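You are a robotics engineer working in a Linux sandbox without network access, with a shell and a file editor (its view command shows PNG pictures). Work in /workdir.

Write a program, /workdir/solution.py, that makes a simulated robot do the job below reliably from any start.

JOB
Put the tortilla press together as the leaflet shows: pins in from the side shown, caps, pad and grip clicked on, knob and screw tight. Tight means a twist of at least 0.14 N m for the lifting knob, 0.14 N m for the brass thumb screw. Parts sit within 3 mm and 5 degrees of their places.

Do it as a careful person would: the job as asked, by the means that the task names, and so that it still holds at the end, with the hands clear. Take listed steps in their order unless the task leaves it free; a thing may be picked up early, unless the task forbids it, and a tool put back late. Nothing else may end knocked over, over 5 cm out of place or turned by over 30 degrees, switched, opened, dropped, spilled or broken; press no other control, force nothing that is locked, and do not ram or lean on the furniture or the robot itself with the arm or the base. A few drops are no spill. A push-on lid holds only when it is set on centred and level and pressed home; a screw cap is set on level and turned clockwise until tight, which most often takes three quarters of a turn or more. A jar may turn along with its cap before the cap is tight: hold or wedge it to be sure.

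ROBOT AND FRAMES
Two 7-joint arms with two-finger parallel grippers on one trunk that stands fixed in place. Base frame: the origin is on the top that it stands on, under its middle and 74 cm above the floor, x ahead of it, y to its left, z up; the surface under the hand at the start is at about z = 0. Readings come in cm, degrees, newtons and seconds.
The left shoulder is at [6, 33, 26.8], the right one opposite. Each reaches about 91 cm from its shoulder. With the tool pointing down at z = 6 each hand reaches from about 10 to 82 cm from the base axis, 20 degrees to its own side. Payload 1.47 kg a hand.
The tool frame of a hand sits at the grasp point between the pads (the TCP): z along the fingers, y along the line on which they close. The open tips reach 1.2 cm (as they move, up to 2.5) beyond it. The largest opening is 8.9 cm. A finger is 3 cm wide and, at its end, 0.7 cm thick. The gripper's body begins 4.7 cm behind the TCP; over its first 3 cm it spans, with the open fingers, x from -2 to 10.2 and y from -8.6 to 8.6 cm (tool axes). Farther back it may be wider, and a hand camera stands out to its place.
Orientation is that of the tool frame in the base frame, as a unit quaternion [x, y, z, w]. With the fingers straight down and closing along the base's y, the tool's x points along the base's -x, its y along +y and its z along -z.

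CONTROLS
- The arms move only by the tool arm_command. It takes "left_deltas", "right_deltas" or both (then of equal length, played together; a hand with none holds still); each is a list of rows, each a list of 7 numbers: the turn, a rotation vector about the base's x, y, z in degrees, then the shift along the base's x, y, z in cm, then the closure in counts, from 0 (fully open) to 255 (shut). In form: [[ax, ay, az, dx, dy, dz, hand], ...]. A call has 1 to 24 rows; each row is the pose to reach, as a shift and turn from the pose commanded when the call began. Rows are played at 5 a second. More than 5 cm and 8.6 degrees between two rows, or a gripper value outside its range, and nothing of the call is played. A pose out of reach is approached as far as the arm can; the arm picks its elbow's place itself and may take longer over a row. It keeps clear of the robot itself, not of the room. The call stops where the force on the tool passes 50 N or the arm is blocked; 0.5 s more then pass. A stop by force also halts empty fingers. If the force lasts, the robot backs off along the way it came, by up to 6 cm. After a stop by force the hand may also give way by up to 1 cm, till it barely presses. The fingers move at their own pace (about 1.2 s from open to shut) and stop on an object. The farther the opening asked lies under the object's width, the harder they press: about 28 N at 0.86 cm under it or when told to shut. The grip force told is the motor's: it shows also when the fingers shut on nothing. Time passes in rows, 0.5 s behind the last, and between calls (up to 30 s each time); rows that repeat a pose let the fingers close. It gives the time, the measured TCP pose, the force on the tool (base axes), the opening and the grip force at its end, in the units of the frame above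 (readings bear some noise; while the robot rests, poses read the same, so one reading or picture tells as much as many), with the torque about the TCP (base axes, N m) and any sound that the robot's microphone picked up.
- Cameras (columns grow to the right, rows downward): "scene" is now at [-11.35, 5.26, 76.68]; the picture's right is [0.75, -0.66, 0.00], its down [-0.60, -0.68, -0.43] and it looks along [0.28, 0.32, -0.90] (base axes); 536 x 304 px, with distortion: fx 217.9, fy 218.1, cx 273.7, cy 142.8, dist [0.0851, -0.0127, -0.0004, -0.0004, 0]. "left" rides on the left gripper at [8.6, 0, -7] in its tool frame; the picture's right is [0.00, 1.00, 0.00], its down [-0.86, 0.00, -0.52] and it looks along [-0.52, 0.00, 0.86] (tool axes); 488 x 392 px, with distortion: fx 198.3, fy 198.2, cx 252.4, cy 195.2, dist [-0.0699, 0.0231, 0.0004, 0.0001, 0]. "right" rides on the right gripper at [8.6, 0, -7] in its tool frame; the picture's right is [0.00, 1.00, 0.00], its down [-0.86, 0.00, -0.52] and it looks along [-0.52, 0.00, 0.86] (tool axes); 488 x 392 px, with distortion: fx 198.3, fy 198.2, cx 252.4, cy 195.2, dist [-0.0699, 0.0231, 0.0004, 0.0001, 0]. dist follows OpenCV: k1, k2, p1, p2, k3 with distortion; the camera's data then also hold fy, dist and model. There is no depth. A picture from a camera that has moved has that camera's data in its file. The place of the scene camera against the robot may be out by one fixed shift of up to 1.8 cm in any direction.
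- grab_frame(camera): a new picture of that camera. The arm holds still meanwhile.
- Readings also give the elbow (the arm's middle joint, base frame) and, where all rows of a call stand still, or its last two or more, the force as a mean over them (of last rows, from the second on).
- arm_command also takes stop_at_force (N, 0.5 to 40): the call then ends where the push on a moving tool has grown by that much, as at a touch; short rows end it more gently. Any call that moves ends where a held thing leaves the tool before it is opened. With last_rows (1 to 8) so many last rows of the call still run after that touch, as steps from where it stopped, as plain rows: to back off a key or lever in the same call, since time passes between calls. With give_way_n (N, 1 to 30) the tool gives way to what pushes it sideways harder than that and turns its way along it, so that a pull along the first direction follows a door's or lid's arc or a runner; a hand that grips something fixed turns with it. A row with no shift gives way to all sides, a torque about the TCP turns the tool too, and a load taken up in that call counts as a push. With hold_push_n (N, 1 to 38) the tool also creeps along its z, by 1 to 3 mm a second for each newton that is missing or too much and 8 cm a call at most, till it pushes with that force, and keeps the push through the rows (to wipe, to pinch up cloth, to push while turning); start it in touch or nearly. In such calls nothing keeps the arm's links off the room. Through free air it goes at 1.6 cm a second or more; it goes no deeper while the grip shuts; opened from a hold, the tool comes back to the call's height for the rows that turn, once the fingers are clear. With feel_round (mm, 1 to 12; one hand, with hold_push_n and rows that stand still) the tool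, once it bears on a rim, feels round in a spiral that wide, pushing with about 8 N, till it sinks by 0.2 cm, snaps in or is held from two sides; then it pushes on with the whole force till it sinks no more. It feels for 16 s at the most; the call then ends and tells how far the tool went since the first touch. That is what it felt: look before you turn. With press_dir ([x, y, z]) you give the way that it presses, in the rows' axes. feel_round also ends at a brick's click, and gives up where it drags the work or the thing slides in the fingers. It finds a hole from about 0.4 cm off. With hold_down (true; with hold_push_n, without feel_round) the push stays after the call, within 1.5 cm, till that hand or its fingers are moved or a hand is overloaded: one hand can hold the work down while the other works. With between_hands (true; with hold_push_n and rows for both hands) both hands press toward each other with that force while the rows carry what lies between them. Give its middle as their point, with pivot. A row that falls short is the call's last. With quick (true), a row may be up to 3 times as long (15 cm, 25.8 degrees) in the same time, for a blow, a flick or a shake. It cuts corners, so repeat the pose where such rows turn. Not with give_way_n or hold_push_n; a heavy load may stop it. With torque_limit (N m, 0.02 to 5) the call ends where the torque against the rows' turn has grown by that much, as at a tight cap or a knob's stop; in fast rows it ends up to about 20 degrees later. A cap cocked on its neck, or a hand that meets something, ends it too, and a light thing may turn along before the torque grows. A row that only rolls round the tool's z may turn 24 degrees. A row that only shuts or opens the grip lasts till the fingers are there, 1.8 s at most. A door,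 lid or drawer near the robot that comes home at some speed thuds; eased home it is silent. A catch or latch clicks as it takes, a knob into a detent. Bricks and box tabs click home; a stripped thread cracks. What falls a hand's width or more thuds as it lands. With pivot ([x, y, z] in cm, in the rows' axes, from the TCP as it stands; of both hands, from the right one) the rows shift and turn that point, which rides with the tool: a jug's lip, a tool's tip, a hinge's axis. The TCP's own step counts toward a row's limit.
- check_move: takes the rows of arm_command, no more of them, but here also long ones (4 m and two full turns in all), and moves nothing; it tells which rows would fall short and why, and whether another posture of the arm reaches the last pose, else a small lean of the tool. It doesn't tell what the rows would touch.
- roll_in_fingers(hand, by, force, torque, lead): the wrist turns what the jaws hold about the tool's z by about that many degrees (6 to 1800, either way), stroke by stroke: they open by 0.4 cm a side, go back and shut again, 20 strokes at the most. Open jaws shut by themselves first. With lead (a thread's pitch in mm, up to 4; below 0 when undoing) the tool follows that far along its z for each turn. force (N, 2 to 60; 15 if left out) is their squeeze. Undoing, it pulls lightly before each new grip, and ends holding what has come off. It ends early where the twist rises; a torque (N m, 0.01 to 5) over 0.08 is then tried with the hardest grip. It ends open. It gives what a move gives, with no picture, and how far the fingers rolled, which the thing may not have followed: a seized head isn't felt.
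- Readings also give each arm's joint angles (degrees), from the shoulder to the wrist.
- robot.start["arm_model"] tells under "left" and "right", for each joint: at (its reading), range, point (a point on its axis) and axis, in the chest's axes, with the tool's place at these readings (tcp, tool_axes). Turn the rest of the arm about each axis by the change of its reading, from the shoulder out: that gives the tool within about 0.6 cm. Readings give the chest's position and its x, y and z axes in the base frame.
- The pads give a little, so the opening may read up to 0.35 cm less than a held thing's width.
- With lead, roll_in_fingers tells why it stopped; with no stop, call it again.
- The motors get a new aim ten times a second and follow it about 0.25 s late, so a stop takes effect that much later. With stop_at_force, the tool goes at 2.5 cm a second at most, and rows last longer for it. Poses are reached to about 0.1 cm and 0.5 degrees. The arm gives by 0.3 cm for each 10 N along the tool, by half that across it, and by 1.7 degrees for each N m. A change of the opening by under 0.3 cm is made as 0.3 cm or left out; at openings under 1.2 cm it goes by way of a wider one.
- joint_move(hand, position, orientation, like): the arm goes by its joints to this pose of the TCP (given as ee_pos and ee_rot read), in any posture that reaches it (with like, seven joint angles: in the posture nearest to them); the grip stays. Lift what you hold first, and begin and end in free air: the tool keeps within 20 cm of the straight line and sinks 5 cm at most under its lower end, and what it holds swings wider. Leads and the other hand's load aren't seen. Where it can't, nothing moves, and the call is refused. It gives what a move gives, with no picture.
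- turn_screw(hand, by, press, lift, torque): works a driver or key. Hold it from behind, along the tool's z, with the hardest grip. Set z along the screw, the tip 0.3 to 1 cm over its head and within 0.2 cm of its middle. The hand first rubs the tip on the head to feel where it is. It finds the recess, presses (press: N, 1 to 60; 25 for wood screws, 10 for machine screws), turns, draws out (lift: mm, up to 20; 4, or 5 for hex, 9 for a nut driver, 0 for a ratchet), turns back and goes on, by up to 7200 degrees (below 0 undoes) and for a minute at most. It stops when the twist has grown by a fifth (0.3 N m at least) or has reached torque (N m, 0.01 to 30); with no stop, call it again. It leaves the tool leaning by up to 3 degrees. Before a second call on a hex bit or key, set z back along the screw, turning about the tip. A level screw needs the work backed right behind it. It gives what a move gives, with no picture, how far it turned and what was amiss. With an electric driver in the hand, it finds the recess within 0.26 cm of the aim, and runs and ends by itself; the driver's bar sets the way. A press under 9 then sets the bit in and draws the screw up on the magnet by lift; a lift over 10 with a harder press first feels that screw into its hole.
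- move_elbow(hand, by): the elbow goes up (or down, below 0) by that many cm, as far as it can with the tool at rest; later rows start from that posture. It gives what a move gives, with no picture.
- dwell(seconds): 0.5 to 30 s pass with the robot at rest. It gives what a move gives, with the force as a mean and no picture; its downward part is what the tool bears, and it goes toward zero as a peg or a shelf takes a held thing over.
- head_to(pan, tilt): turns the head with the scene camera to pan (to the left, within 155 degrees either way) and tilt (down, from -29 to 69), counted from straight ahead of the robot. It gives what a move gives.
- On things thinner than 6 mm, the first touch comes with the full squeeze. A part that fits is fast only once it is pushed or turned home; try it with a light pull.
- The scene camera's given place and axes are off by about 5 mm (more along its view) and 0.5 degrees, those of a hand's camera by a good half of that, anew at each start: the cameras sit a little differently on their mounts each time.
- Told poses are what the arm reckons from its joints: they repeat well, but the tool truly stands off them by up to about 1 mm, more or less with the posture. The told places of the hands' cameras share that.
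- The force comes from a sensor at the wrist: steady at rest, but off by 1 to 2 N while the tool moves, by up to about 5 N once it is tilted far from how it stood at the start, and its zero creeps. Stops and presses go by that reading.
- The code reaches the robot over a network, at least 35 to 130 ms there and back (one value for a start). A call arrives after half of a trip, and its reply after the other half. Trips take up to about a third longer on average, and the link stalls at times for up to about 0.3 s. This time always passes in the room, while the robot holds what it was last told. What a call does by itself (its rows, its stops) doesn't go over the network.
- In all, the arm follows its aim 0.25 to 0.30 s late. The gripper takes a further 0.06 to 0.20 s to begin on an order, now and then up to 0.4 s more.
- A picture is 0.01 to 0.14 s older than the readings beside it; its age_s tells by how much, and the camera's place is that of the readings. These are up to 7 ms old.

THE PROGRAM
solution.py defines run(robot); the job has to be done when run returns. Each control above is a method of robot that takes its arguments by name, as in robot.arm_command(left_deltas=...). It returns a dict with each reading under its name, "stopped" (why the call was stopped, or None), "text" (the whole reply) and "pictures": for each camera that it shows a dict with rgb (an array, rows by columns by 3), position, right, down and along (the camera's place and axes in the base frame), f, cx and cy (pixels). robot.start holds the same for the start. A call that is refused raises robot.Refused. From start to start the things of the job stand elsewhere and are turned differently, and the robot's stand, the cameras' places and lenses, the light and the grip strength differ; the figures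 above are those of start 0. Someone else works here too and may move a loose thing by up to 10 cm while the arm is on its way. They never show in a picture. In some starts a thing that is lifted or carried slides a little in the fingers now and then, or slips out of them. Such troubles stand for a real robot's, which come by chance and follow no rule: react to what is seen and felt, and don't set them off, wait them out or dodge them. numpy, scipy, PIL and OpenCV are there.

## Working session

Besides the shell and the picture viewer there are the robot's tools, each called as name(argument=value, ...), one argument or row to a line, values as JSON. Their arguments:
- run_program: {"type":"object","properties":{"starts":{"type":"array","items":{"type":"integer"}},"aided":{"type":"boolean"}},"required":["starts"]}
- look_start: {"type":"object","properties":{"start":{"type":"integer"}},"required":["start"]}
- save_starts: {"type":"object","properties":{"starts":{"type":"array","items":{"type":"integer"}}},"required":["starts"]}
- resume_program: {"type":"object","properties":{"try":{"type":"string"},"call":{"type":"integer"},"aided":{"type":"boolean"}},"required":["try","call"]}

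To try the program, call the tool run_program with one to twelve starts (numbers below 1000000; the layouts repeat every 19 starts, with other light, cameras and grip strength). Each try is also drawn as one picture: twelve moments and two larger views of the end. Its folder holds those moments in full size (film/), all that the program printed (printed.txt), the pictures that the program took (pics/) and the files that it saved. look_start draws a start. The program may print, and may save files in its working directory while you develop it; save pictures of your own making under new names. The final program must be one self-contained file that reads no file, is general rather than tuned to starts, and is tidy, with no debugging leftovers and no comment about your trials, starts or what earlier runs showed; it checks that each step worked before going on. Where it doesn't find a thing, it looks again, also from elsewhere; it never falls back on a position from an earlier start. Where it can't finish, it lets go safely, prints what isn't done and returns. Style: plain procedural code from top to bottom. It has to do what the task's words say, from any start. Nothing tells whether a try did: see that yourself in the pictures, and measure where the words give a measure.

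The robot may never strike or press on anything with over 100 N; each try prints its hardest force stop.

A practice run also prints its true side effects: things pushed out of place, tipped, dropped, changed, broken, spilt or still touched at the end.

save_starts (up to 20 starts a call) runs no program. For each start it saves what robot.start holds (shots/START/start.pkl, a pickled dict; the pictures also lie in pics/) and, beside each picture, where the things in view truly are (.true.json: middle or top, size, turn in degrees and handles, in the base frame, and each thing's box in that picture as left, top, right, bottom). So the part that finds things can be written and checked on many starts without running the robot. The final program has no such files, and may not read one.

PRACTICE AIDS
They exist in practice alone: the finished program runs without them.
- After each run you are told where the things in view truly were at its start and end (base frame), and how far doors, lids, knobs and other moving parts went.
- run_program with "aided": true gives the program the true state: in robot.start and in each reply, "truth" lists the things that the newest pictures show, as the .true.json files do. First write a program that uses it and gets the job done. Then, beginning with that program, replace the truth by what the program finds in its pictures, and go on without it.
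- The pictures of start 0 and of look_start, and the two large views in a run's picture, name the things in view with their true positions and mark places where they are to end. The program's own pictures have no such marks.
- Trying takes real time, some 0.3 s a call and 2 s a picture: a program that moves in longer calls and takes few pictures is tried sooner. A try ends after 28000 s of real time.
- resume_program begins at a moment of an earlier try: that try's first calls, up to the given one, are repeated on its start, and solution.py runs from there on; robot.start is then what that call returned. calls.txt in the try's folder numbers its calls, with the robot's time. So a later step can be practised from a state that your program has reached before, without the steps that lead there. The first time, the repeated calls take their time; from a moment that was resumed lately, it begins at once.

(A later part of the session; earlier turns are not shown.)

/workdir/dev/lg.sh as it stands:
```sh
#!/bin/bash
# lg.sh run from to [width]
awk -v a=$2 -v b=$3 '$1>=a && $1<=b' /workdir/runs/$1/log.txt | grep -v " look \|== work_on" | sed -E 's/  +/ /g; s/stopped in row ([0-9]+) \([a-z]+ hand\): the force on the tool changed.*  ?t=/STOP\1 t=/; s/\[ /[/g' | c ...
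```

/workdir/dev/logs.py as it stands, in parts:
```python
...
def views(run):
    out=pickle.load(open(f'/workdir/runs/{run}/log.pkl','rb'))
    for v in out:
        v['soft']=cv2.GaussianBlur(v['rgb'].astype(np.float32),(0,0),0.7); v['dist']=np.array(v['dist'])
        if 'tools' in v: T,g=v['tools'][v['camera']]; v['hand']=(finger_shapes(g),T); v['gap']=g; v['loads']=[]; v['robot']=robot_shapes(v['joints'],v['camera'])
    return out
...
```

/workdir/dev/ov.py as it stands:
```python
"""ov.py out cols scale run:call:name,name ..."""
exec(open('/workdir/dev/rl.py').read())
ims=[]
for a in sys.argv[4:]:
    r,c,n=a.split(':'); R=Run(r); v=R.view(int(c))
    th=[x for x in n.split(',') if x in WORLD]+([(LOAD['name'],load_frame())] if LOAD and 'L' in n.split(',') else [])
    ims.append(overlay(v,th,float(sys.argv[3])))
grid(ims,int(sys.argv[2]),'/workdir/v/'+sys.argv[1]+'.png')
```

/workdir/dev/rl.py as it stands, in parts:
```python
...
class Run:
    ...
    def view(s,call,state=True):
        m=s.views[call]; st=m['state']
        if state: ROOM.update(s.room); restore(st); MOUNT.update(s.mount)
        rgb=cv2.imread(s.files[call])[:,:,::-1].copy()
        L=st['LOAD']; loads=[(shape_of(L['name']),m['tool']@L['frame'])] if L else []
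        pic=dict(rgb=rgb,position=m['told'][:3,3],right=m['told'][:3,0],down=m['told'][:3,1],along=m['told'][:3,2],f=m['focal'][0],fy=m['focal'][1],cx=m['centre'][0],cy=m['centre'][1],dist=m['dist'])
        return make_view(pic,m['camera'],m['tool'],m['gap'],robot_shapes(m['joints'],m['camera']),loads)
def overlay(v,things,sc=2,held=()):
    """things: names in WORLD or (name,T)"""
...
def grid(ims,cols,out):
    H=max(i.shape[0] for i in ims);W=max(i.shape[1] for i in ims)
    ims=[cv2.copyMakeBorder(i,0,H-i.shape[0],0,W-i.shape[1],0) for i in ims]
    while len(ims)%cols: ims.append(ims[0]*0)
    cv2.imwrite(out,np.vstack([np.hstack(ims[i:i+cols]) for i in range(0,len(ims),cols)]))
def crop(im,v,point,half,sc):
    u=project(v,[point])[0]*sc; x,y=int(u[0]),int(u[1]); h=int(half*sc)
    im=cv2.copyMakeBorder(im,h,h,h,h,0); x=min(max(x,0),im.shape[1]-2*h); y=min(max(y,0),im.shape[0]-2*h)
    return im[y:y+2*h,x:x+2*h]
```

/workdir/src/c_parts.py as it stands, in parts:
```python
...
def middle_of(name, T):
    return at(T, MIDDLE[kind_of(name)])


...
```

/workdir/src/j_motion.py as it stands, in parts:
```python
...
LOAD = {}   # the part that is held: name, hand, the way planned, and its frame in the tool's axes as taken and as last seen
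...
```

View /workdir/v/o.png

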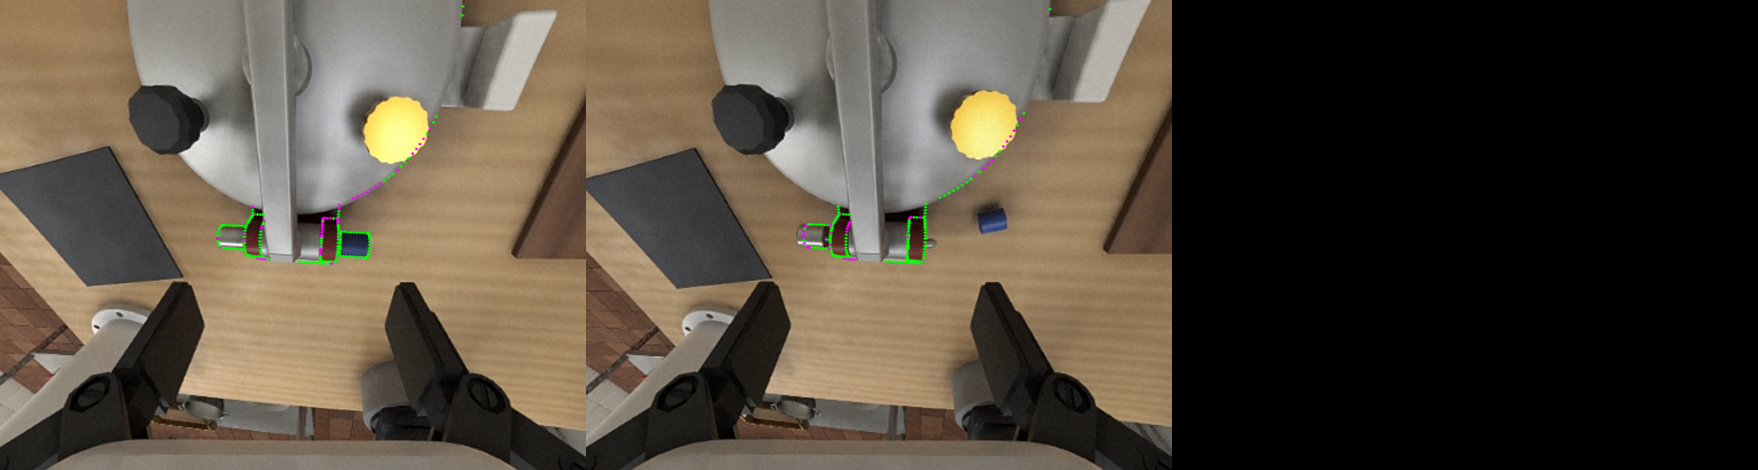

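```bash
cd /workdir; grep -h " load share" runs/027_start*/log.txt | wc -l; for s in 0 1 4 5 6 7 9 11; do echo "== $s"; awk '/deliver|set_down/{n=$4" "$5} / load share/{print n,$0}' runs/027_start$s/log.txt | grep -v " n1 " | sed -E 's/  +/ /g; s/\[ /[/g' | cut -c1-200; done
```

```text
242
== 0
liner 38 75.8 load share 0.81 n16 moved [0.07 0.01 1.13] turned [0. -1. 0.4] ERR [-0.14 0.04 -0.06] yaw -0.1 TAKEN ERR [-0.2 0.05 1.07] yaw 0.3 s0 0.35
liner 40 78.0 load share 0.81 n16 moved [0.03 0. 1.1 ] turned [-0. -0.5 0.3] ERR [-0.11 0.14 -0.06] yaw -0.6 TAKEN ERR [-0.16 0.14 1.04] yaw -0.3 s0 0.35
lever 291 720.0 load share 0.83 n16 moved [0.22 -0.03 0.28] turned [0. 3.3 0.2] ERR [0.19 0.11 -0.05] yaw 0.4 TAKEN ERR [0.02 0.09 0.27] yaw 0.6 s0 0.61
lever 293 722.6 load share 0.85 n16 moved [0.4 -0.01 0.46] turned [-0. 7.7 -0. ] ERR [0.33 0.08 -0.24] yaw 0.7 TAKEN ERR [0.05 0.07 0.29] yaw 0.7 s0 0.59
grip 390 893.1 load share 0.49 n16 moved [-0.03 0. 0. ] turned [-0. 0. 0.] ERR [0. 0.05 0.01] tilt 90/90 TAKEN ERR [-0.02 0.06 0.01] tilt 90/90 s0 0.45
grip 392 895.6 load share 0.61 n16 moved [-0.02 0. 0. ] turned [0. 0. -0.] ERR [-0. 0.05 -0.01] tilt 90/90 TAKEN ERR [-0.03 0.05 -0.01] tilt 90/90 s0 0.49
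== 1
== 4
back pin 101 168.3 load share 0.70 n16 moved [-0.04 -0. 0. ] turned [0. -0. -0.1] ERR [0.05 -0.12 0.19] tilt 90/92 TAKEN ERR [0.05 -0.09 0.19] tilt 90/92 s0 0.57
grip 398 934.5 load share 0.42 n16 moved [0.06 -0.01 -0.16] turned [-0. 16.8 -0. ] ERR [-0.99 0.13 2. ] tilt 107/53 TAKEN ERR [-1.09 0.14 1.86] tilt 90/53 s0 0.18
grip 400 936.4 load share 0.45 n16 moved [-0.04 -0.01 0.02] turned [0. 0. 0.] ERR [-0.58 0.11 2.13] tilt 73/36 TAKEN ERR [-0.54 0.09 2.13] tilt 73/36 s0 0.27
grip 403 939.1 load share 0.48 n16 moved [0.05 -0.02 -0.23] turned [-0. 17.8 -0. ] ERR [-0.82 0.22 2.24] tilt 107/49 TAKEN ERR [-0.93 0.23 2.03] tilt 90/49 s0 0.17
grip 479 1071.3 load share 0.31 n16 moved [-0.14 -0.01 0. ] turned [0. 0. 0.] ERR [-0.52 0.09 -1.46] tilt 90/116 TAKEN ERR [-0.38 0.05 -1.46] tilt 90/116 s0 0.16
grip 481 1074.1 load share 0.62 n16 moved [0.04 0. 0.83] turned [-0. -23.3 -0.1] ERR [-0.31 0.08 -2.3 ] tilt 66/116 TAKEN ERR [-0.34 0.09 -1.47] tilt 90/116 s0 0.18
== 5
liner 36 74.6 load share 0.79 n16 moved [-0.05 -0.01 0.38] turned [-0. -1.5 0.1] ERR [-0.04 -0.05 0.01] yaw -0.3 TAKEN ERR [-0.03 -0. 0.39] yaw -0.2 s0 0.53
liner 38 77.3 load share 0.81 n16 moved [-0.06 -0.01 0.35] turned [-0. -1.2 -0.1] ERR [-0.01 -0.09 -0.01] yaw 0.1 TAKEN ERR [-0.01 -0.04 0.35] yaw -0.1 s0 0.53
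front pin 392 903.2 load share 0.80 n16 moved [0. -0.01 0. ] turned [-0. -0. -0.1] ERR [0.09 -0.04 0.17] tilt 90/92 TAKEN ERR [0.09 -0.03 0.17] tilt 90/92 s0 0.59
grip 545 1141.4 load share 0.82 n16 moved [0.05 -0.01 1.16] turned [-0. -23.8 -0.1] ERR [0. -0.03 -1.14] tilt 66/90 TAKEN ERR [0.02 -0.07 0.02] tilt 90/90 s0 0.35
grip 548 1144.3 load share 0.78 n16 moved [-0.23 -0.01 0.63] turned [0. -24.7 -0.1] ERR [0.02 -0.06 -0.69] tilt 89/114 TAKEN ERR [0.03 -0.1 -0.02] tilt 114/114 s0 0.41
grip 550 1147.1 load share 0.75 n16 moved [-0.38 -0.01 1.14] turned [0. -19.1 -0. ] ERR [-0.06 -0.05 -1.19] tilt 95/115 TAKEN ERR [-0.05 -0.16 -0. ] tilt 114/115 s0 0.43
grip 562 1166.8 load share 0.67 n16 moved [-0.31 -0.02 0.83] turned [0. -12.9 -0.1] ERR [-0.03 -0.15 -0.9 ] tilt 96/109 TAKEN ERR [-0.01 -0.13 -0.01] tilt 109/109 s0 0.39
grip 564 1169.4 load share 0.83 n16 moved [-0.12 -0.01 0.63] turned [0. -25.1 -0.2] ERR [0.04 -0.01 -0.66] tilt 78/104 TAKEN ERR [0.04 -0.04 -0.01] tilt 104/104 s0 0.38
 568 1176.0 load share 0.79 n16 moved [-0.66 -0.02 1.1 ] turned [-0. 3.6 0.1] ERR [-0.06 0.06 -1.49] tilt 119/115 TAKEN ERR [0.07 0.03 -0.21] tilt 115/115 s0 0.24
grip 592 1213.3 load share 0.80 n16 moved [0.01 -0.02 1.04] turned [-0. -23.3 -0.1] ERR [-0.04 -0.15 -0.95] tilt 67/90 TAKEN ERR [-0.02 -0.17 0.09] tilt 90/90 s0 0.29
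grip 595 1216.3 load share 0.64 n16 moved [-0.17 -0. 0.77] turned [-0. -15.1 -0. ] ERR [-0.01 -0.03 -0.79] tilt 98/66 TAKEN ERR [-0.01 -0.18 -0.02] tilt 114/66 s0 0.29
grip 597 1217.8 load share 0.52 n16 moved [-0.01 0.01 -0. ] turned [-0. -0. 0.] ERR [0.04 -0.2 0.07] tilt 106/74 TAKEN ERR [0.03 -0.19 0.07] tilt 106/74 s0 0.32
 600 1222.5 load share 0.40 n16 moved [-0.02 -0.01 -0. ] turned [0. -0. -0.] ERR [-0.03 -0.21 0.07] tilt 90/90 TAKEN ERR [-0.02 -0.19 0.07] tilt 90/90 s0 0.30
grip 622 1257.4 load share 0.80 n16 moved [-0.02 -0.01 0.88] turned [-0. -24. -0.1] ERR [-0.03 -0.22 -0.85] tilt 67/91 TAKEN ERR [-0.01 -0.22 0.03] tilt 91/91 s0 0.34
grip 625 1260.3 load share 0.69 n16 moved [-0.44 -0.01 0.88] turned [0. -15.8 -0. ] ERR [-0.04 -0.22 -1.01] tilt 98/67 TAKEN ERR [-0.03 -0.18 -0.03] tilt 114/67 s0 0.29
grip 627 1261.7 load share 0.76 n16 moved [-0.18 -0.01 0.97] turned [0. -21. -0.1] ERR [0.02 -0.05 -1.02] tilt 86/75 TAKEN ERR [0.03 -0.15 -0.04] tilt 107/75 s0 0.30
grip 629 1264.3 load share 0.70 n16 moved [-0.17 -0.01 0.83] turned [0. -18.3 -0.1] ERR [0.04 -0.04 -0.8 ] tilt 94/69 TAKEN ERR [0.05 -0.2 0.04] tilt 112/69 s0 0.33
 639 1281.4 load share 0.59 n16 moved [-0.44 -0.02 1. ] turned [0. -18.7 -0. ] ERR [-0.15 -0.27 -1.04] tilt 89/73 TAKEN ERR [-0.08 -0.19 0.05] tilt 108/73 s0 0.30
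grip 661 1318.2 load share 0.80 n16 moved [-0.12 -0.01 0.96] turned [0. -18.5 -0.1] ERR [-0.02 -0.32 -0.76] tilt 73/89 TAKEN ERR [-0.01 -0.23 0.2 ] tilt 91/89 s0 0.44
 665 1323.9 load share 0.50 n16 moved [-0.46 -0.02 0.95] turned [0. -19.9 0. ] ERR [-0.15 -0.14 -1.08] tilt 89/72 TAKEN ERR [-0.07 -0.05 -0.03] tilt 109/72 s0 0.24
== 6
grip 387 903.2 load share 0.50 n16 moved [-0. -0. 0.] turned [0. 0. 0.] ERR [-0.02 0. -0.01] tilt 90/91 TAKEN ERR [-0.02 0. -0.01] tilt 90/91 s0 0.35
grip 389 905.6 load share 0.52 n16 moved [-0.03 -0. 0.01] turned [-0. 0. -0.] ERR [0.01 -0.01 -0.01] tilt 90/90 TAKEN ERR [-0.02 -0.01 -0.01] tilt 90/90 s0 0.36
== 7
grip 342 839.2 load share 0.44 n16 moved [-0.02 -0.03 0.01] turned [-0. 0. -0.] ERR [-0.04 0.03 0.01] tilt 90/90 TAKEN ERR [-0.02 0. 0.01] tilt 90/90 s0 0.40
grip 344 841.6 load share 0.45 n16 moved [-0.02 -0.03 0.01] turned [-0. 0. -0.] ERR [-0.03 0.03 0.01] tilt 90/89 TAKEN ERR [-0.01 0.01 0.01] tilt 90/89 s0 0.40
== 9
liner 42 83.4 load share 0.85 n16 moved [-0.06 0. 0.53] turned [-0. -0.1 0.3] ERR [-0.11 -0.02 0.04] yaw -0.6 TAKEN ERR [-0.04 -0.03 0.56] yaw -0.4 s0 0.46
liner 44 85.8 load share 0.89 n16 moved [-0.05 -0. 0.51] turned [0. -0.2 0.1] ERR [-0.1 0.08 -0.03] yaw 0.1 TAKEN ERR [-0.06 0.08 0.48] yaw 0.2 s0 0.48
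plate 69 128.6 load share 0.89 n16 moved [-0.17 -0.02 0.43] turned [-0. 3.5 -0. ] ERR [-0. 0.06 0.04] yaw -0.4 TAKEN ERR [0.01 0.04 0.5 ] yaw -0.4 s0 0.61
back pin 98 167.0 load share 0.79 n16 moved [-0.06 -0.07 0.87] turned [-0. -11.2 -0.3] ERR [0.04 0.06 -0.89] tilt 79/90 TAKEN ERR [-0.03 0.01 -0.02] tilt 90/90 s0 0.54
== 11
back pin 104 171.3 load share 0.81 n16 moved [-0.03 -0.02 0.6 ] turned [0. -7.2 0. ] ERR [0.05 0.08 -0.62] tilt 83/90 TAKEN ERR [0.03 0.05 -0.01] tilt 90/90 s0 0.55
back pin 112 179.1 load share 0.83 n16 moved [-0.06 -0.03 0.68] turned [0. -7.4 -0.1] ERR [0.09 0.12 -0.72] tilt 82/90 TAKEN ERR [0.05 0.08 -0.03] tilt 90/90 s0 0.59
back pin 140 223.3 load share 0.77 n16 moved [-0.06 -0.03 0. ] turned [0. -0. -0.1] ERR [0.06 0.12 -0.07] tilt 90/90 TAKEN ERR [0.02 0.07 -0.07] tilt 90/90 s0 0.56
grip 492 1100.9 load share 0.49 n16 moved [0.02 -0.01 0. ] turned [-0. 0. -0.] ERR [-0.02 0.02 -0. ] tilt 90/90 TAKEN ERR [0. 0.03 -0. ] tilt 90/90 s0 0.32
grip 494 1103.5 load share 0.63 n16 moved [0.05 -0.02 0.86] turned [-0. -19.7 -0.1] ERR [-0.15 -0.01 -0.84] tilt 71/90 TAKEN ERR [-0.09 -0.01 0.02] tilt 90/90 s0 0.36
grip 497 1106.5 load share 0.68 n16 moved [-0.42 -0.02 0.94] turned [0. -14.1 -0. ] ERR [0.04 0.02 -0.94] tilt 96/110 TAKEN ERR [-0.02 0.04 0.09] tilt 110/110 s0 0.40
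grip 499 1108.9 load share 0.74 n16 moved [-0.13 -0.02 1.05] turned [0. -19.3 -0.1] ERR [-0.19 0.04 -1. ] tilt 85/104 TAKEN ERR [-0.05 0.04 0.05] tilt 104/104 s0 0.34
grip 508 1126.6 load share 0.66 n16 moved [-0.37 -0.02 0.91] turned [0. -14.1 -0. ] ERR [0.04 0.08 -0.88] tilt 95/109 TAKEN ERR [-0. 0.11 0.1 ] tilt 109/109 s0 0.33
grip 510 1129.1 load share 0.70 n16 moved [-0.06 -0.01 0.26] turned [0. -25.8 -0.1] ERR [-0.04 0.05 -0.19] tilt 78/104 TAKEN ERR [-0.04 0.05 0.08] tilt 104/104 s0 0.36
 521 1151.0 load share 0.69 n16 moved [-0.54 -0.02 1.01] turned [0. -14.2 -0.1] ERR [-0.13 0.01 -1.13] tilt 102/116 TAKEN ERR [-0.1 0.02 0.01] tilt 116/116 s0 0.34
grip 551 1205.2 load share 0.63 n16 moved [-0.11 -0. -0.03] turned [-0. -30.3 -0. ] ERR [0.15 -0.01 -0.07] tilt 59/88 TAKEN ERR [0.04 0.02 -0.1 ] tilt 89/88 s0 0.30
grip 553 1207.2 load share 0.69 n16 moved [-0.43 -0. 0.79] turned [-0. -11.1 0. ] ERR [0.01 0.19 -1.01] tilt 108/119 TAKEN ERR [-0. 0.03 -0.12] tilt 119/119 s0 0.35
 563 1229.4 load share 0.52 n16 moved [0.01 -0. 0. ] turned [-0. 0. 0.] ERR [0.03 0.01 -0.14] tilt 102/101 TAKEN ERR [0.01 0.01 -0.14] tilt 102/101 s0 0.30
grip 592 1281.9 load share 0.49 n16 moved [-0.01 -0. 0. ] turned [0. 0. 0.] ERR [0.11 0.05 -0.16] tilt 89/88 TAKEN ERR [0.11 0.05 -0.16] tilt 89/88 s0 0.35
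grip 594 1284.4 load share 0.58 n16 moved [-0.02 -0. 0.89] turned [0. -19.2 0. ] ERR [0.18 0.21 -0.99] tilt 70/89 TAKEN ERR [0.11 0.06 -0.12] tilt 89/89 s0 0.36
grip 597 1287.4 load share 0.71 n16 moved [-0.42 -0. 0.94] turned [-0. -14.4 0. ] ERR [0.18 -0.08 -1.2 ] tilt 93/108 TAKEN ERR [0.07 -0.05 -0.18] tilt 108/108 s0 0.30
grip 599 1289.9 load share 0.68 n16 moved [-0.43 -0.01 1.18] turned [0. -24.3 -0. ] ERR [0.22 -0.03 -1.41] tilt 79/103 TAKEN ERR [0.08 0. -0.16] tilt 103/103 s0 0.30
grip 607 1305.9 load share 0.76 n16 moved [-0.56 -0. 1.05] turned [-0. -14.2 0. ] ERR [0.06 -0.06 -1.37] tilt 99/113 TAKEN ERR [-0.03 -0.04 -0.18] tilt 113/113 s0 0.33
 611 1314.9 load share 0.61 n16 moved [-0.54 -0.01 1.17] turned [-0. -19. 0.] ERR [-0.31 0.02 -1.37] tilt 85/104 TAKEN ERR [-0.07 0.02 -0.11] tilt 104/104 s0 0.31
grip 637 1358.3 load share 0.81 n16 moved [-0.56 -0.01 1.04] turned [0. -21.6 0. ] ERR [0.23 -0.07 -1.28] tilt 68/89 TAKEN ERR [-0.05 -0. -0.14] tilt 89/89 s0 0.49
 643 1370.7 load share 0.69 n16 moved [-0.55 -0. 0.86] turned [-0. -15.2 0. ] ERR [0.06 0.12 -1.13] tilt 96/111 TAKEN ERR [0.02 0.05 -0.12] tilt 112/111 s0 0.45
```

```bash
cd /workdir; cat > /tmp/a.py <<'E'
exec(open('/workdir/dev/rl.py').read())
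ims=[]
for r,c in [('027_start11',492),('027_start11',494),('027_start0',None),('027_start9',98),('027_start11',104),('027_start5',284)]:
    R=Run(r)
    if c is None: c=[k for k,v in R.views.items() if v['state']['LOAD'].get('name')=='grip'][0]
    v=R.view(c); T=v['tool']@LOAD['taken']
    im=overlay(v,[(LOAD['name'],T)],3); ims.append(crop(im,v,middle_of(LOAD['name'],T),90,3))
grid(ims,3,'/workdir/v/o.png')
E
python3 /tmp/a.py
```

```text
(no output)
```

View /workdir/v/o.png

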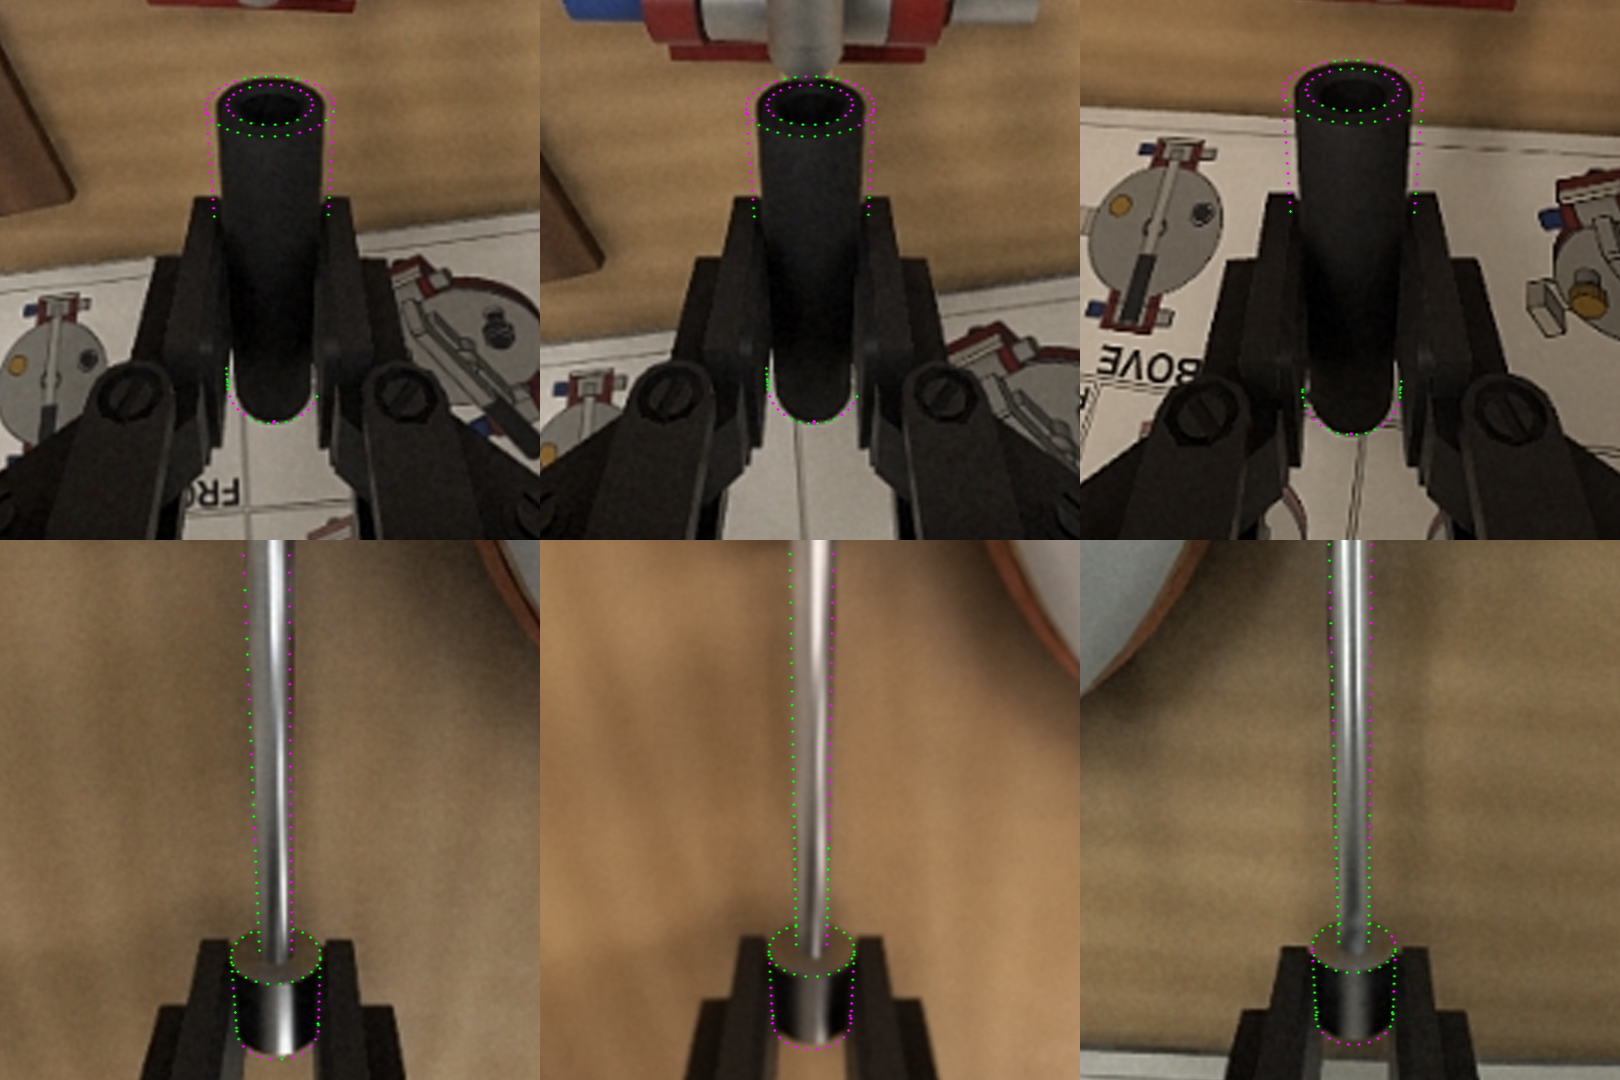

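```bash
cd /workdir; dev/lg.sh 027_start4 384 500 175 | grep -v "REFUSED" | head -90
```

```text
 386 918.2 travelled left [37.83 4.91 11.93] x177.9 z[0.26 -0.01 -0.97] q[9. -6. 36. 146. -14. 28. -126.]
 388 919.7 refit board True share 0.92 col 0.42 [32.87 4.2 0. ] x-92.0 z[0. 0. 1.] ERR [0.07 -0.1 0. ] yaw -0.0
 388 919.7 loose grip mark 2.02 [34.7 4.99 1.9 ] x177.9 z[1. -0.04 0. ] ERR [0.1 -0.04 -0. ] tilt 90/90
 390 921.0 loose grip mark 2.03 [34.69 5.02 1.9 ] x177.7 z[1. -0.03 0. ] ERR [0.09 -0.02 -0. ] tilt 90/90
 392 924.2 push left 0.05 lim 6 at [37.97 4.88 3.94]
 393 925.6 closed on grip gap 1.79 at [37.97 4.89 3.94] x177.9 z[0.26 -0.01 -0.96]
 394 927.0 push left 0.09 lim 10 at [37.91 4.89 5.37]
 394 927.0 deliver grip
 397 934.5 travelled left [24.31 29.45 12.3 ] x-8.3 z[-0.25 0.04 -0.97] q[-13. -42. 25. 166. 16. 69. -13.]
 398 934.5 load share 0.42 n16 moved [0.06 -0.01 -0.16] turned [-0. 16.8 -0. ] ERR [-0.99 0.13 2. ] tilt 107/53 TAKEN ERR [-1.09 0.14 1.86] tilt 90/53 s0 0.18
 398 934.5 refit lever True share 0.87 col 0.26 [47.65 25.92 3.62] x78.0 z[-0. -0.01 1. ] ERR [0.02 0.02 0.05] yaw -0.0
 398 934.5 PRINT grip: the grip or its seat has shifted
 398 934.5 deliver grip
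 399 936.4 travelled left [25.01 30.64 12.01] x-12.1 z[-0.52 0.11 -0.85] q[-19. -19. 28. 153. 5. 76. -10.]
 400 936.4 load share 0.45 n16 moved [-0.04 -0.01 0.02] turned [0. 0. 0.] ERR [-0.58 0.11 2.13] tilt 73/36 TAKEN ERR [-0.54 0.09 2.13] tilt 73/36 s0 0.27
 400 936.4 refit lever True share 0.97 col 0.32 [47.7 25.89 3.59] x77.9 z[0. -0.02 1. ] ERR [0.07 0. 0.06] yaw -0.1
 400 936.4 PRINT grip: the grip or its seat has shifted
 400 936.4 deliver grip
 402 939.1 travelled left [24.59 30.79 12.47] x-12.4 z[-0.26 0.06 -0.96] q[-15. -41. 24. 165. 13. 69. -17.]
 403 939.1 load share 0.48 n16 moved [0.05 -0.02 -0.23] turned [-0. 17.8 -0. ] ERR [-0.82 0.22 2.24] tilt 107/49 TAKEN ERR [-0.93 0.23 2.03] tilt 90/49 s0 0.17
 403 939.1 refit lever True share 0.87 col 0.22 [47.71 25.91 3.58] x78.4 z[0. -0.01 1. ] ERR [0.07 0.04 0.06] yaw 0.4
 403 939.1 PRINT grip: the grip or its seat has shifted
 403 939.1 set_down 
 404 939.1 . arm_c l [34.6, 39.42, 10.42] F [-0.1 0.9 0.3] gap 0.0 stopped in row 4 (left hand): the held thing left the tool; the comman t=940.8
 404 940.8 LOSE grip has slipped out of the fingers marks 0
 404 940.8 PRINT grip: the grip has slipped out of the fingers
 404 940.8 find grip
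 405 942.2 travelled left [39.47 39.14 20.32] x-0.0 z[-0.17 -0.01 -0.98] q[-28. -16. 18. 136. 3. 70. -13.]
 407 944.8 travelled left [36.71 44.06 20.29] x60.0 z[-0.09 -0.15 -0.98] q[-38. -20. 14. 140. 11. 69. 29.]
 409 949.3 travelled left [36.66 34.32 20.34] x-59.8 z[-0.09 0.15 -0.98] q[-13. -28. 15. 146. -2. 66. -59.]
 410 949.3 search grip mark 0.55 [30.49 55.21 1.08] x-89.1 z[0.06 -1. 0. ] ERR [5.31 16.02 -1.42] tilt 90/115 cpu 3.2
 412 959.2 travelled right [34.97 -13.99 33.97] x-15.1 z[0.25 -0.07 -0.97] q[28. -34. 10. 132. -6. 73. 53.]
 415 962.8 travelled right [23.99 -5.02 34.06] x-15.2 z[0.25 -0.07 -0.97] q[34. -35. 24. 129. -0. 78. 70.]
 418 966.5 travelled right [35.04 12.1 33.94] x35.1 z[0.21 0.15 -0.96] q[38. -0. 21. 103. -7. 63. 27.]
 422 973.9 travelled left [31.98 78.05 34.01] x35.0 z[0.21 0.15 -0.96] q[-48. -3. -15. 106. 7. 64. -30.]
 425 978.0 travelled left [34.98 56.95 33.9 ] x35.2 z[0.21 0.15 -0.97] q[-43. -32. 2. 133. 3. 65. -7.]
 428 981.6 travelled left [34.98 34.99 33.93] x34.8 z[0.22 0.15 -0.96] q[-32. -54. 22. 141. 13. 76. 17.]
 430 983.0 search grip mark 0.83 [23.23 -43.23 1.09] x-85.6 z[-0.06 1. -0. ] ERR [-2.41 -74.64 -1.41] tilt 90/115 cpu 3.4
 430 983.0 fetch grip
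 430 983.0 way_to_seat right cost 5.3 start-tool [23.43 -39.96 3.36] x-89.2 z[-0.18 0.25 -0.95] goal-tool [32.34 29. 9.2 ] x-11.6 z[-0.26 0.05 -0.96]
 432 993.7 travelled right [23.41 -39.97 11.33] x-89.1 z[-0.18 0.25 -0.95] q[-15. -36. -16. 166. -1. 65. 62.]
 434 994.9 LOSE grip is not where it was marks 0.84
 434 994.9 PRINT grip: the grip is not where it was
 434 994.9 find grip
 435 997.6 travelled right [27.82 -42.14 20.32] x-30.1 z[-0.15 0.09 -0.98] q[-1. -41. -20. 152. -11. 76. 18.]
 437 1000.1 travelled right [27.91 -36.58 20.34] x30.1 z[-0.15 -0.09 -0.98] q[18. -46. -18. 155. -18. 79. -19.]
 439 1004.7 travelled right [23.04 -44.95 20.31] x-90.2 z[0. 0.17 -0.98] q[-24. -52. -16. 159. -5. 77. 58.]
 440 1004.7 search grip mark 0.36 [21.58 -43.02 1.1 ] x-90.2 z[-0.01 1. -0. ] ERR [-3.85 -74.42 -1.41] tilt 90/115 cpu 3.1
 441 1010.9 travelled right [39.93 -13.93 34.01] x-39.8 z[0.2 -0.16 -0.97] q[4. -24. 27. 122. -3. 75. 70.]
 445 1013.6 . joint r [39.92, -14.03, 34.0] F [-0.4 0.4 0.4] gap 8.88 t=1015.0
 446 1016.6 travelled right [28.94 -4.96 33.97] x-39.9 z[0.2 -0.17 -0.97] q[40. -22. 16. 121. -9. 82. 96.]
 449 1021.7 travelled right [40. 12.06 34. ] x59.8 z[0.14 0.22 -0.97] q[45. 5. 8. 98. 1. 63. -8.]
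 453 1029.5 travelled left [37.06 78.01 34.03] x60.2 z[0.12 0.22 -0.97] q[-49. 1. -6. 101. -2. 63. 6.]
 456 1033.6 travelled left [39.93 56.92 33.99] x59.9 z[0.13 0.23 -0.96] q[-43. -24. 9. 126. -3. 64. 27.]
 459 1037.2 travelled left [40. 35.02 33.94] x59.9 z[0.12 0.22 -0.97] q[-32. -38. 27. 131. 5. 75. 50.]
 461 1038.6 search grip mark 0.85 [22.9 37.83 1.11] x-57.6 z[0.54 -0.84 0. ] ERR [-0.4 -0.76 -1.39] tilt 90/115 cpu 3.2
 461 1038.6 fetch grip
 461 1038.6 way_to_seat right cost 6.5 start-tool [25.02 34.5 2.81] x122.5 z[0. -0. -1.] goal-tool [31.65 29.14 8.6 ] x-11.6 z[-0. 0. -1.]
 463 1043.2 . joint l [40.02, 35.03, 33.94] F [-0.2 0.2 0.6] gap 2.0 t=1044.7
 466 1054.6 travelled right [24.94 34.46 10.82] x122.0 z[0.01 -0. -1. ] q[69. 58. 12. 50. -11. 74. -44.]
 468 1055.8 loose grip mark 1.52 [22.95 37.78 1.11] x-25.0 z[0.67 -0.74 0. ] ERR [0.17 -0.41 -1.39] tilt 90/115
 468 1055.8 PRINT grip: the grip lies otherwise than it seemed
 468 1055.8 fetch grip
 468 1055.8 way_to_seat right cost 5.1 start-tool [25.6 34.86 2.81] x132.1 z[0. -0. -1.] goal-tool [31.65 29.14 8.6 ] x-11.6 z[-0. 0. -1.]
 469 1057.6 travelled right [25.63 34.9 10.87] x132.1 z[-0.01 0. -1. ] q[68. 61. 14. 45. -12. 76. -54.]
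 470 1057.6 loose grip mark 1.32 [22.89 37.74 1.11] x-21.3 z[0.71 -0.7 0. ] ERR [0.27 -0.3 -1.38] tilt 90/115
 472 1059.1 loose grip mark 1.44 [22.93 37.7 1.12] x-21.0 z[0.72 -0.69 0. ] ERR [0.34 -0.31 -1.38] tilt 90/115
 473 1061.4 push left 0.07 lim 6 at [25.75 35.01 2.78]
 474 1062.8 closed on grip gap 1.79 at [25.75 35.01 2.79] x136.2 z[0. 0. -1.]
 475 1064.2 push left 0.07 lim 10 at [25.74 34.94 4.28]
 475 1064.2 deliver grip
 478 1071.3 travelled right [23.94 30.85 12.11] x-11.6 z[-0.01 0. -1. ] q[80. 45. -10. 69. 8. 66. 82.]
 479 1071.3 load share 0.31 n16 moved [-0.14 -0.01 0. ] turned [0. 0. 0.] ERR [-0.52 0.09 -1.46] tilt 90/116 TAKEN ERR [-0.38 0.05 -1.46] tilt 90/116 s0 0.16
 479 1071.3 refit lever True share 0.75 col 0.17 [47.57 25.52 3.59] x79.3 z[-0. -0.01 1. ] ERR [-0.1 -0.28 0.05] yaw -0.7
 480 1074.1 push left 0.07 lim 6 at [23.87 29.88 8.6 ]
 481 1074.1 load share 0.62 n16 moved [0.04 0. 0.83] turned [-0. -23.3 -0.1] ERR [-0.31 0.08 -2.3 ] tilt 66/116 TAKEN ERR [-0.34 0.09 -1.47] tilt 90/116 s0 0.18
 481 1074.1 refit lever True share 0.73 col 0.07 [48.3 25.43 3.69] x79.5 z[-0.01 -0.01 1. ] ERR [0.61 -0.41 0.06] yaw -0.5
 481 1074.1 PRINT grip: the grip or its seat has shifted
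 481 1074.1 deliver grip
 481 1074.1 PRINT grip: the grip can't be fitted as it is held
 481 1074.1 set_down 
 485 1077.3 PRINT grip: the right hand did not get to [43. 48. 4.]
 485 1077.3 set_down 
 488 1078.5 PRINT grip: the right hand did not get to [43. 48. 4.]
 488 1078.5 set_down 
 491 1079.8 PRINT grip: the right hand did not get to [43. 48. 4.]
 491 1079.8 set_down 
 494 1081.1 PRINT grip: the right hand did not get to [43. 48. 4.]
 494 1081.1 set_down 
 497 1082.4 PRINT grip: the right hand did not get to [43. 48. 4.]
```

```bash
cd /workdir; python3 dev/ov.py o 4 1 027_start4:388:grip,board 027_start4:390:grip 027_start4:398:L 027_start4:400:L 027_start4:479:L 027_start4:481:L 2>&1 | tail -3; grep " look " runs/027_start4/log.txt | awk '$1>380' | cut -c1-90 | head -24
```

```text
 388  919.7     look left [37.76  4.96 11.91] x177.9 z[ 0.26 -0.01 -0.96]
 390  921.0     look left [37.75  4.89  6.29] x177.9 z[ 0.25 -0.01 -0.97]
 398  934.5     look left [24.31 29.45 12.3 ] x-8.3 z[-0.25  0.04 -0.97]
 400  936.4     look left [25.01 30.64 12.01] x-12.1 z[-0.52  0.11 -0.85]
 403  939.1     look left [24.59 30.79 12.47] x-12.4 z[-0.26  0.06 -0.96]
 406  942.2     look left [39.47 39.14 20.32] x-0.0 z[-0.17 -0.01 -0.98]
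 408  944.8     look left [36.71 44.06 20.29] x60.0 z[-0.09 -0.15 -0.98]
 410  949.3     look left [36.66 34.32 20.34] x-59.8 z[-0.09  0.15 -0.98]
 414  960.9     look right [ 34.96 -14.01  33.96] x-15.1 z[ 0.25 -0.07 -0.97]
 417  964.2     look right [24.01 -5.03 34.06] x-15.2 z[ 0.25 -0.07 -0.97]
 420  967.7     look right [35.02 12.06 33.95] x35.1 z[ 0.21  0.15 -0.96]
 424  975.9     look left [32.   78.05 34.04] x34.9 z[ 0.21  0.15 -0.96]
 427  979.5     look left [35.01 56.98 34.01] x35.2 z[ 0.21  0.15 -0.97]
 430  983.0     look left [34.98 35.01 33.93] x34.8 z[ 0.22  0.15 -0.96]
 434  994.9     look right [ 23.4  -39.96  11.31] x-89.1 z[-0.18  0.25 -0.95]
 436  997.6     look right [ 27.82 -42.14  20.32] x-30.1 z[-0.15  0.09 -0.98]
 438 1000.1     look right [ 27.91 -36.58  20.34] x30.1 z[-0.15 -0.09 -0.98]
 440 1004.7     look right [ 23.04 -44.95  20.31] x-90.2 z[ 0.    0.17 -0.98]
 443 1012.5     look right [ 39.93 -13.96  34.  ] x-39.8 z[ 0.2  -0.16 -0.97]
 448 1018.0     look right [28.96 -4.97 33.97] x-39.9 z[ 0.2  -0.17 -0.97]
 451 1023.1     look right [39.99 12.06 34.01] x59.8 z[ 0.14  0.22 -0.97]
 455 1031.3     look left [37.03 78.01 34.04] x60.2 z[ 0.12  0.22 -0.97]
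 458 1035.0     look left [39.93 56.93 33.98] x59.9 z[ 0.13  0.23 -0.96]
 461 1038.6     look left [40.02 35.04 33.97] x60.0 z[ 0.13  0.23 -0.96]
```

View /workdir/v/o.png

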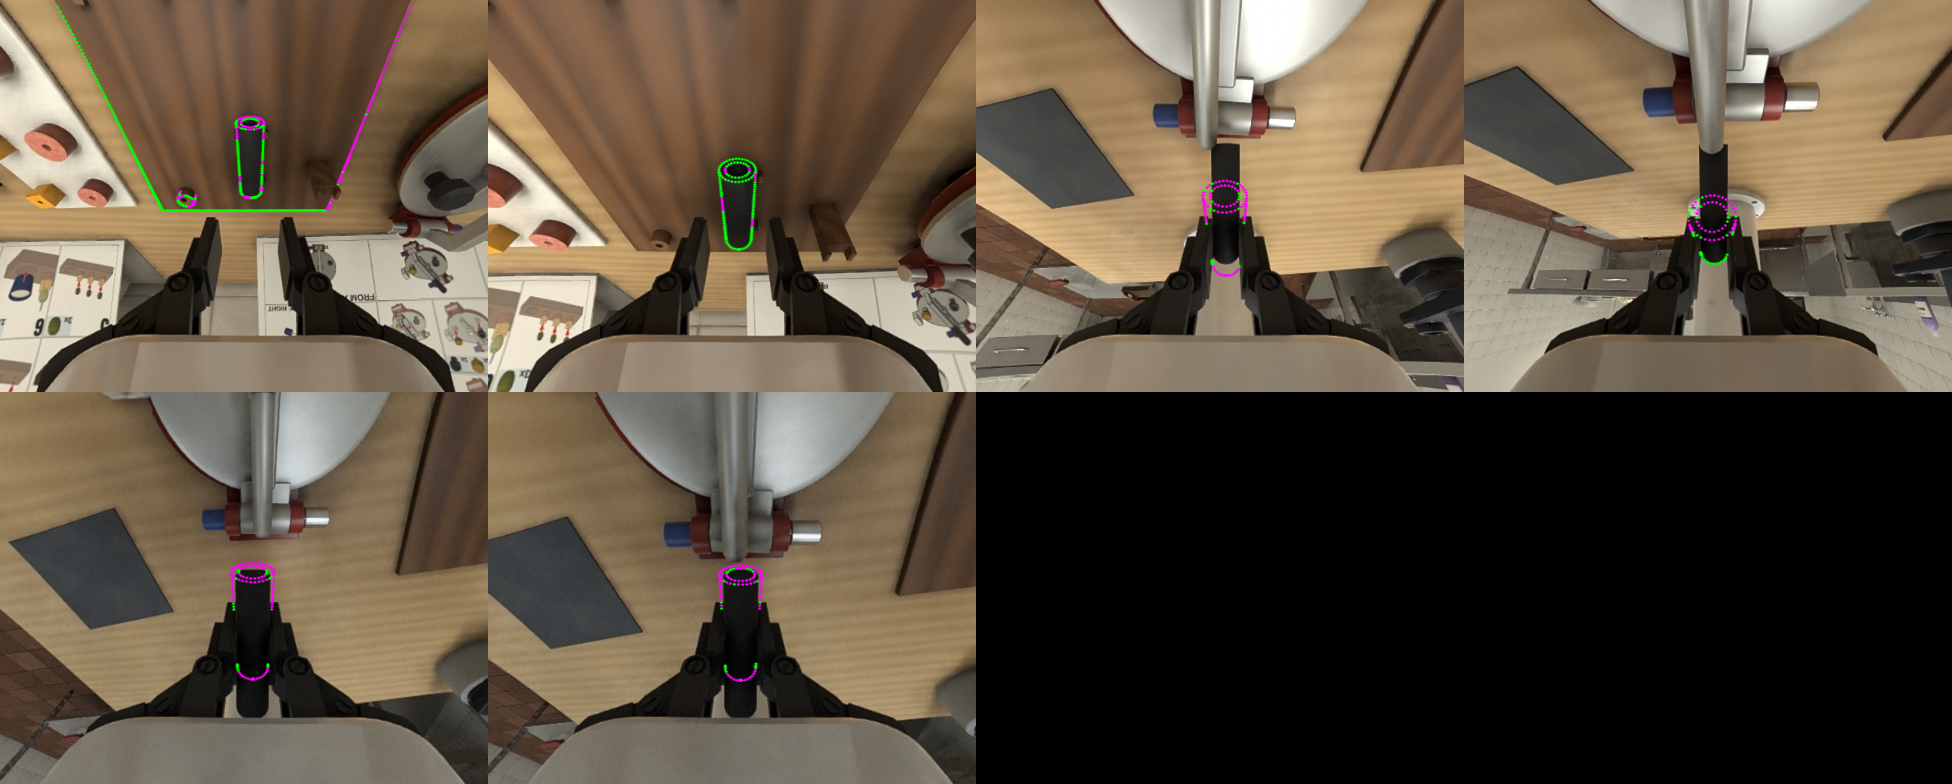

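```bash
cd /workdir; python3 dev/ov.py o2 3 1.2 027_start4:406:base,lever 027_start4:408:base 027_start4:410:base 027_start4:468:grip,base 027_start4:472:grip,base 027_start4:434:base 2>&1 | tail -3
```

```text
(no output)
```

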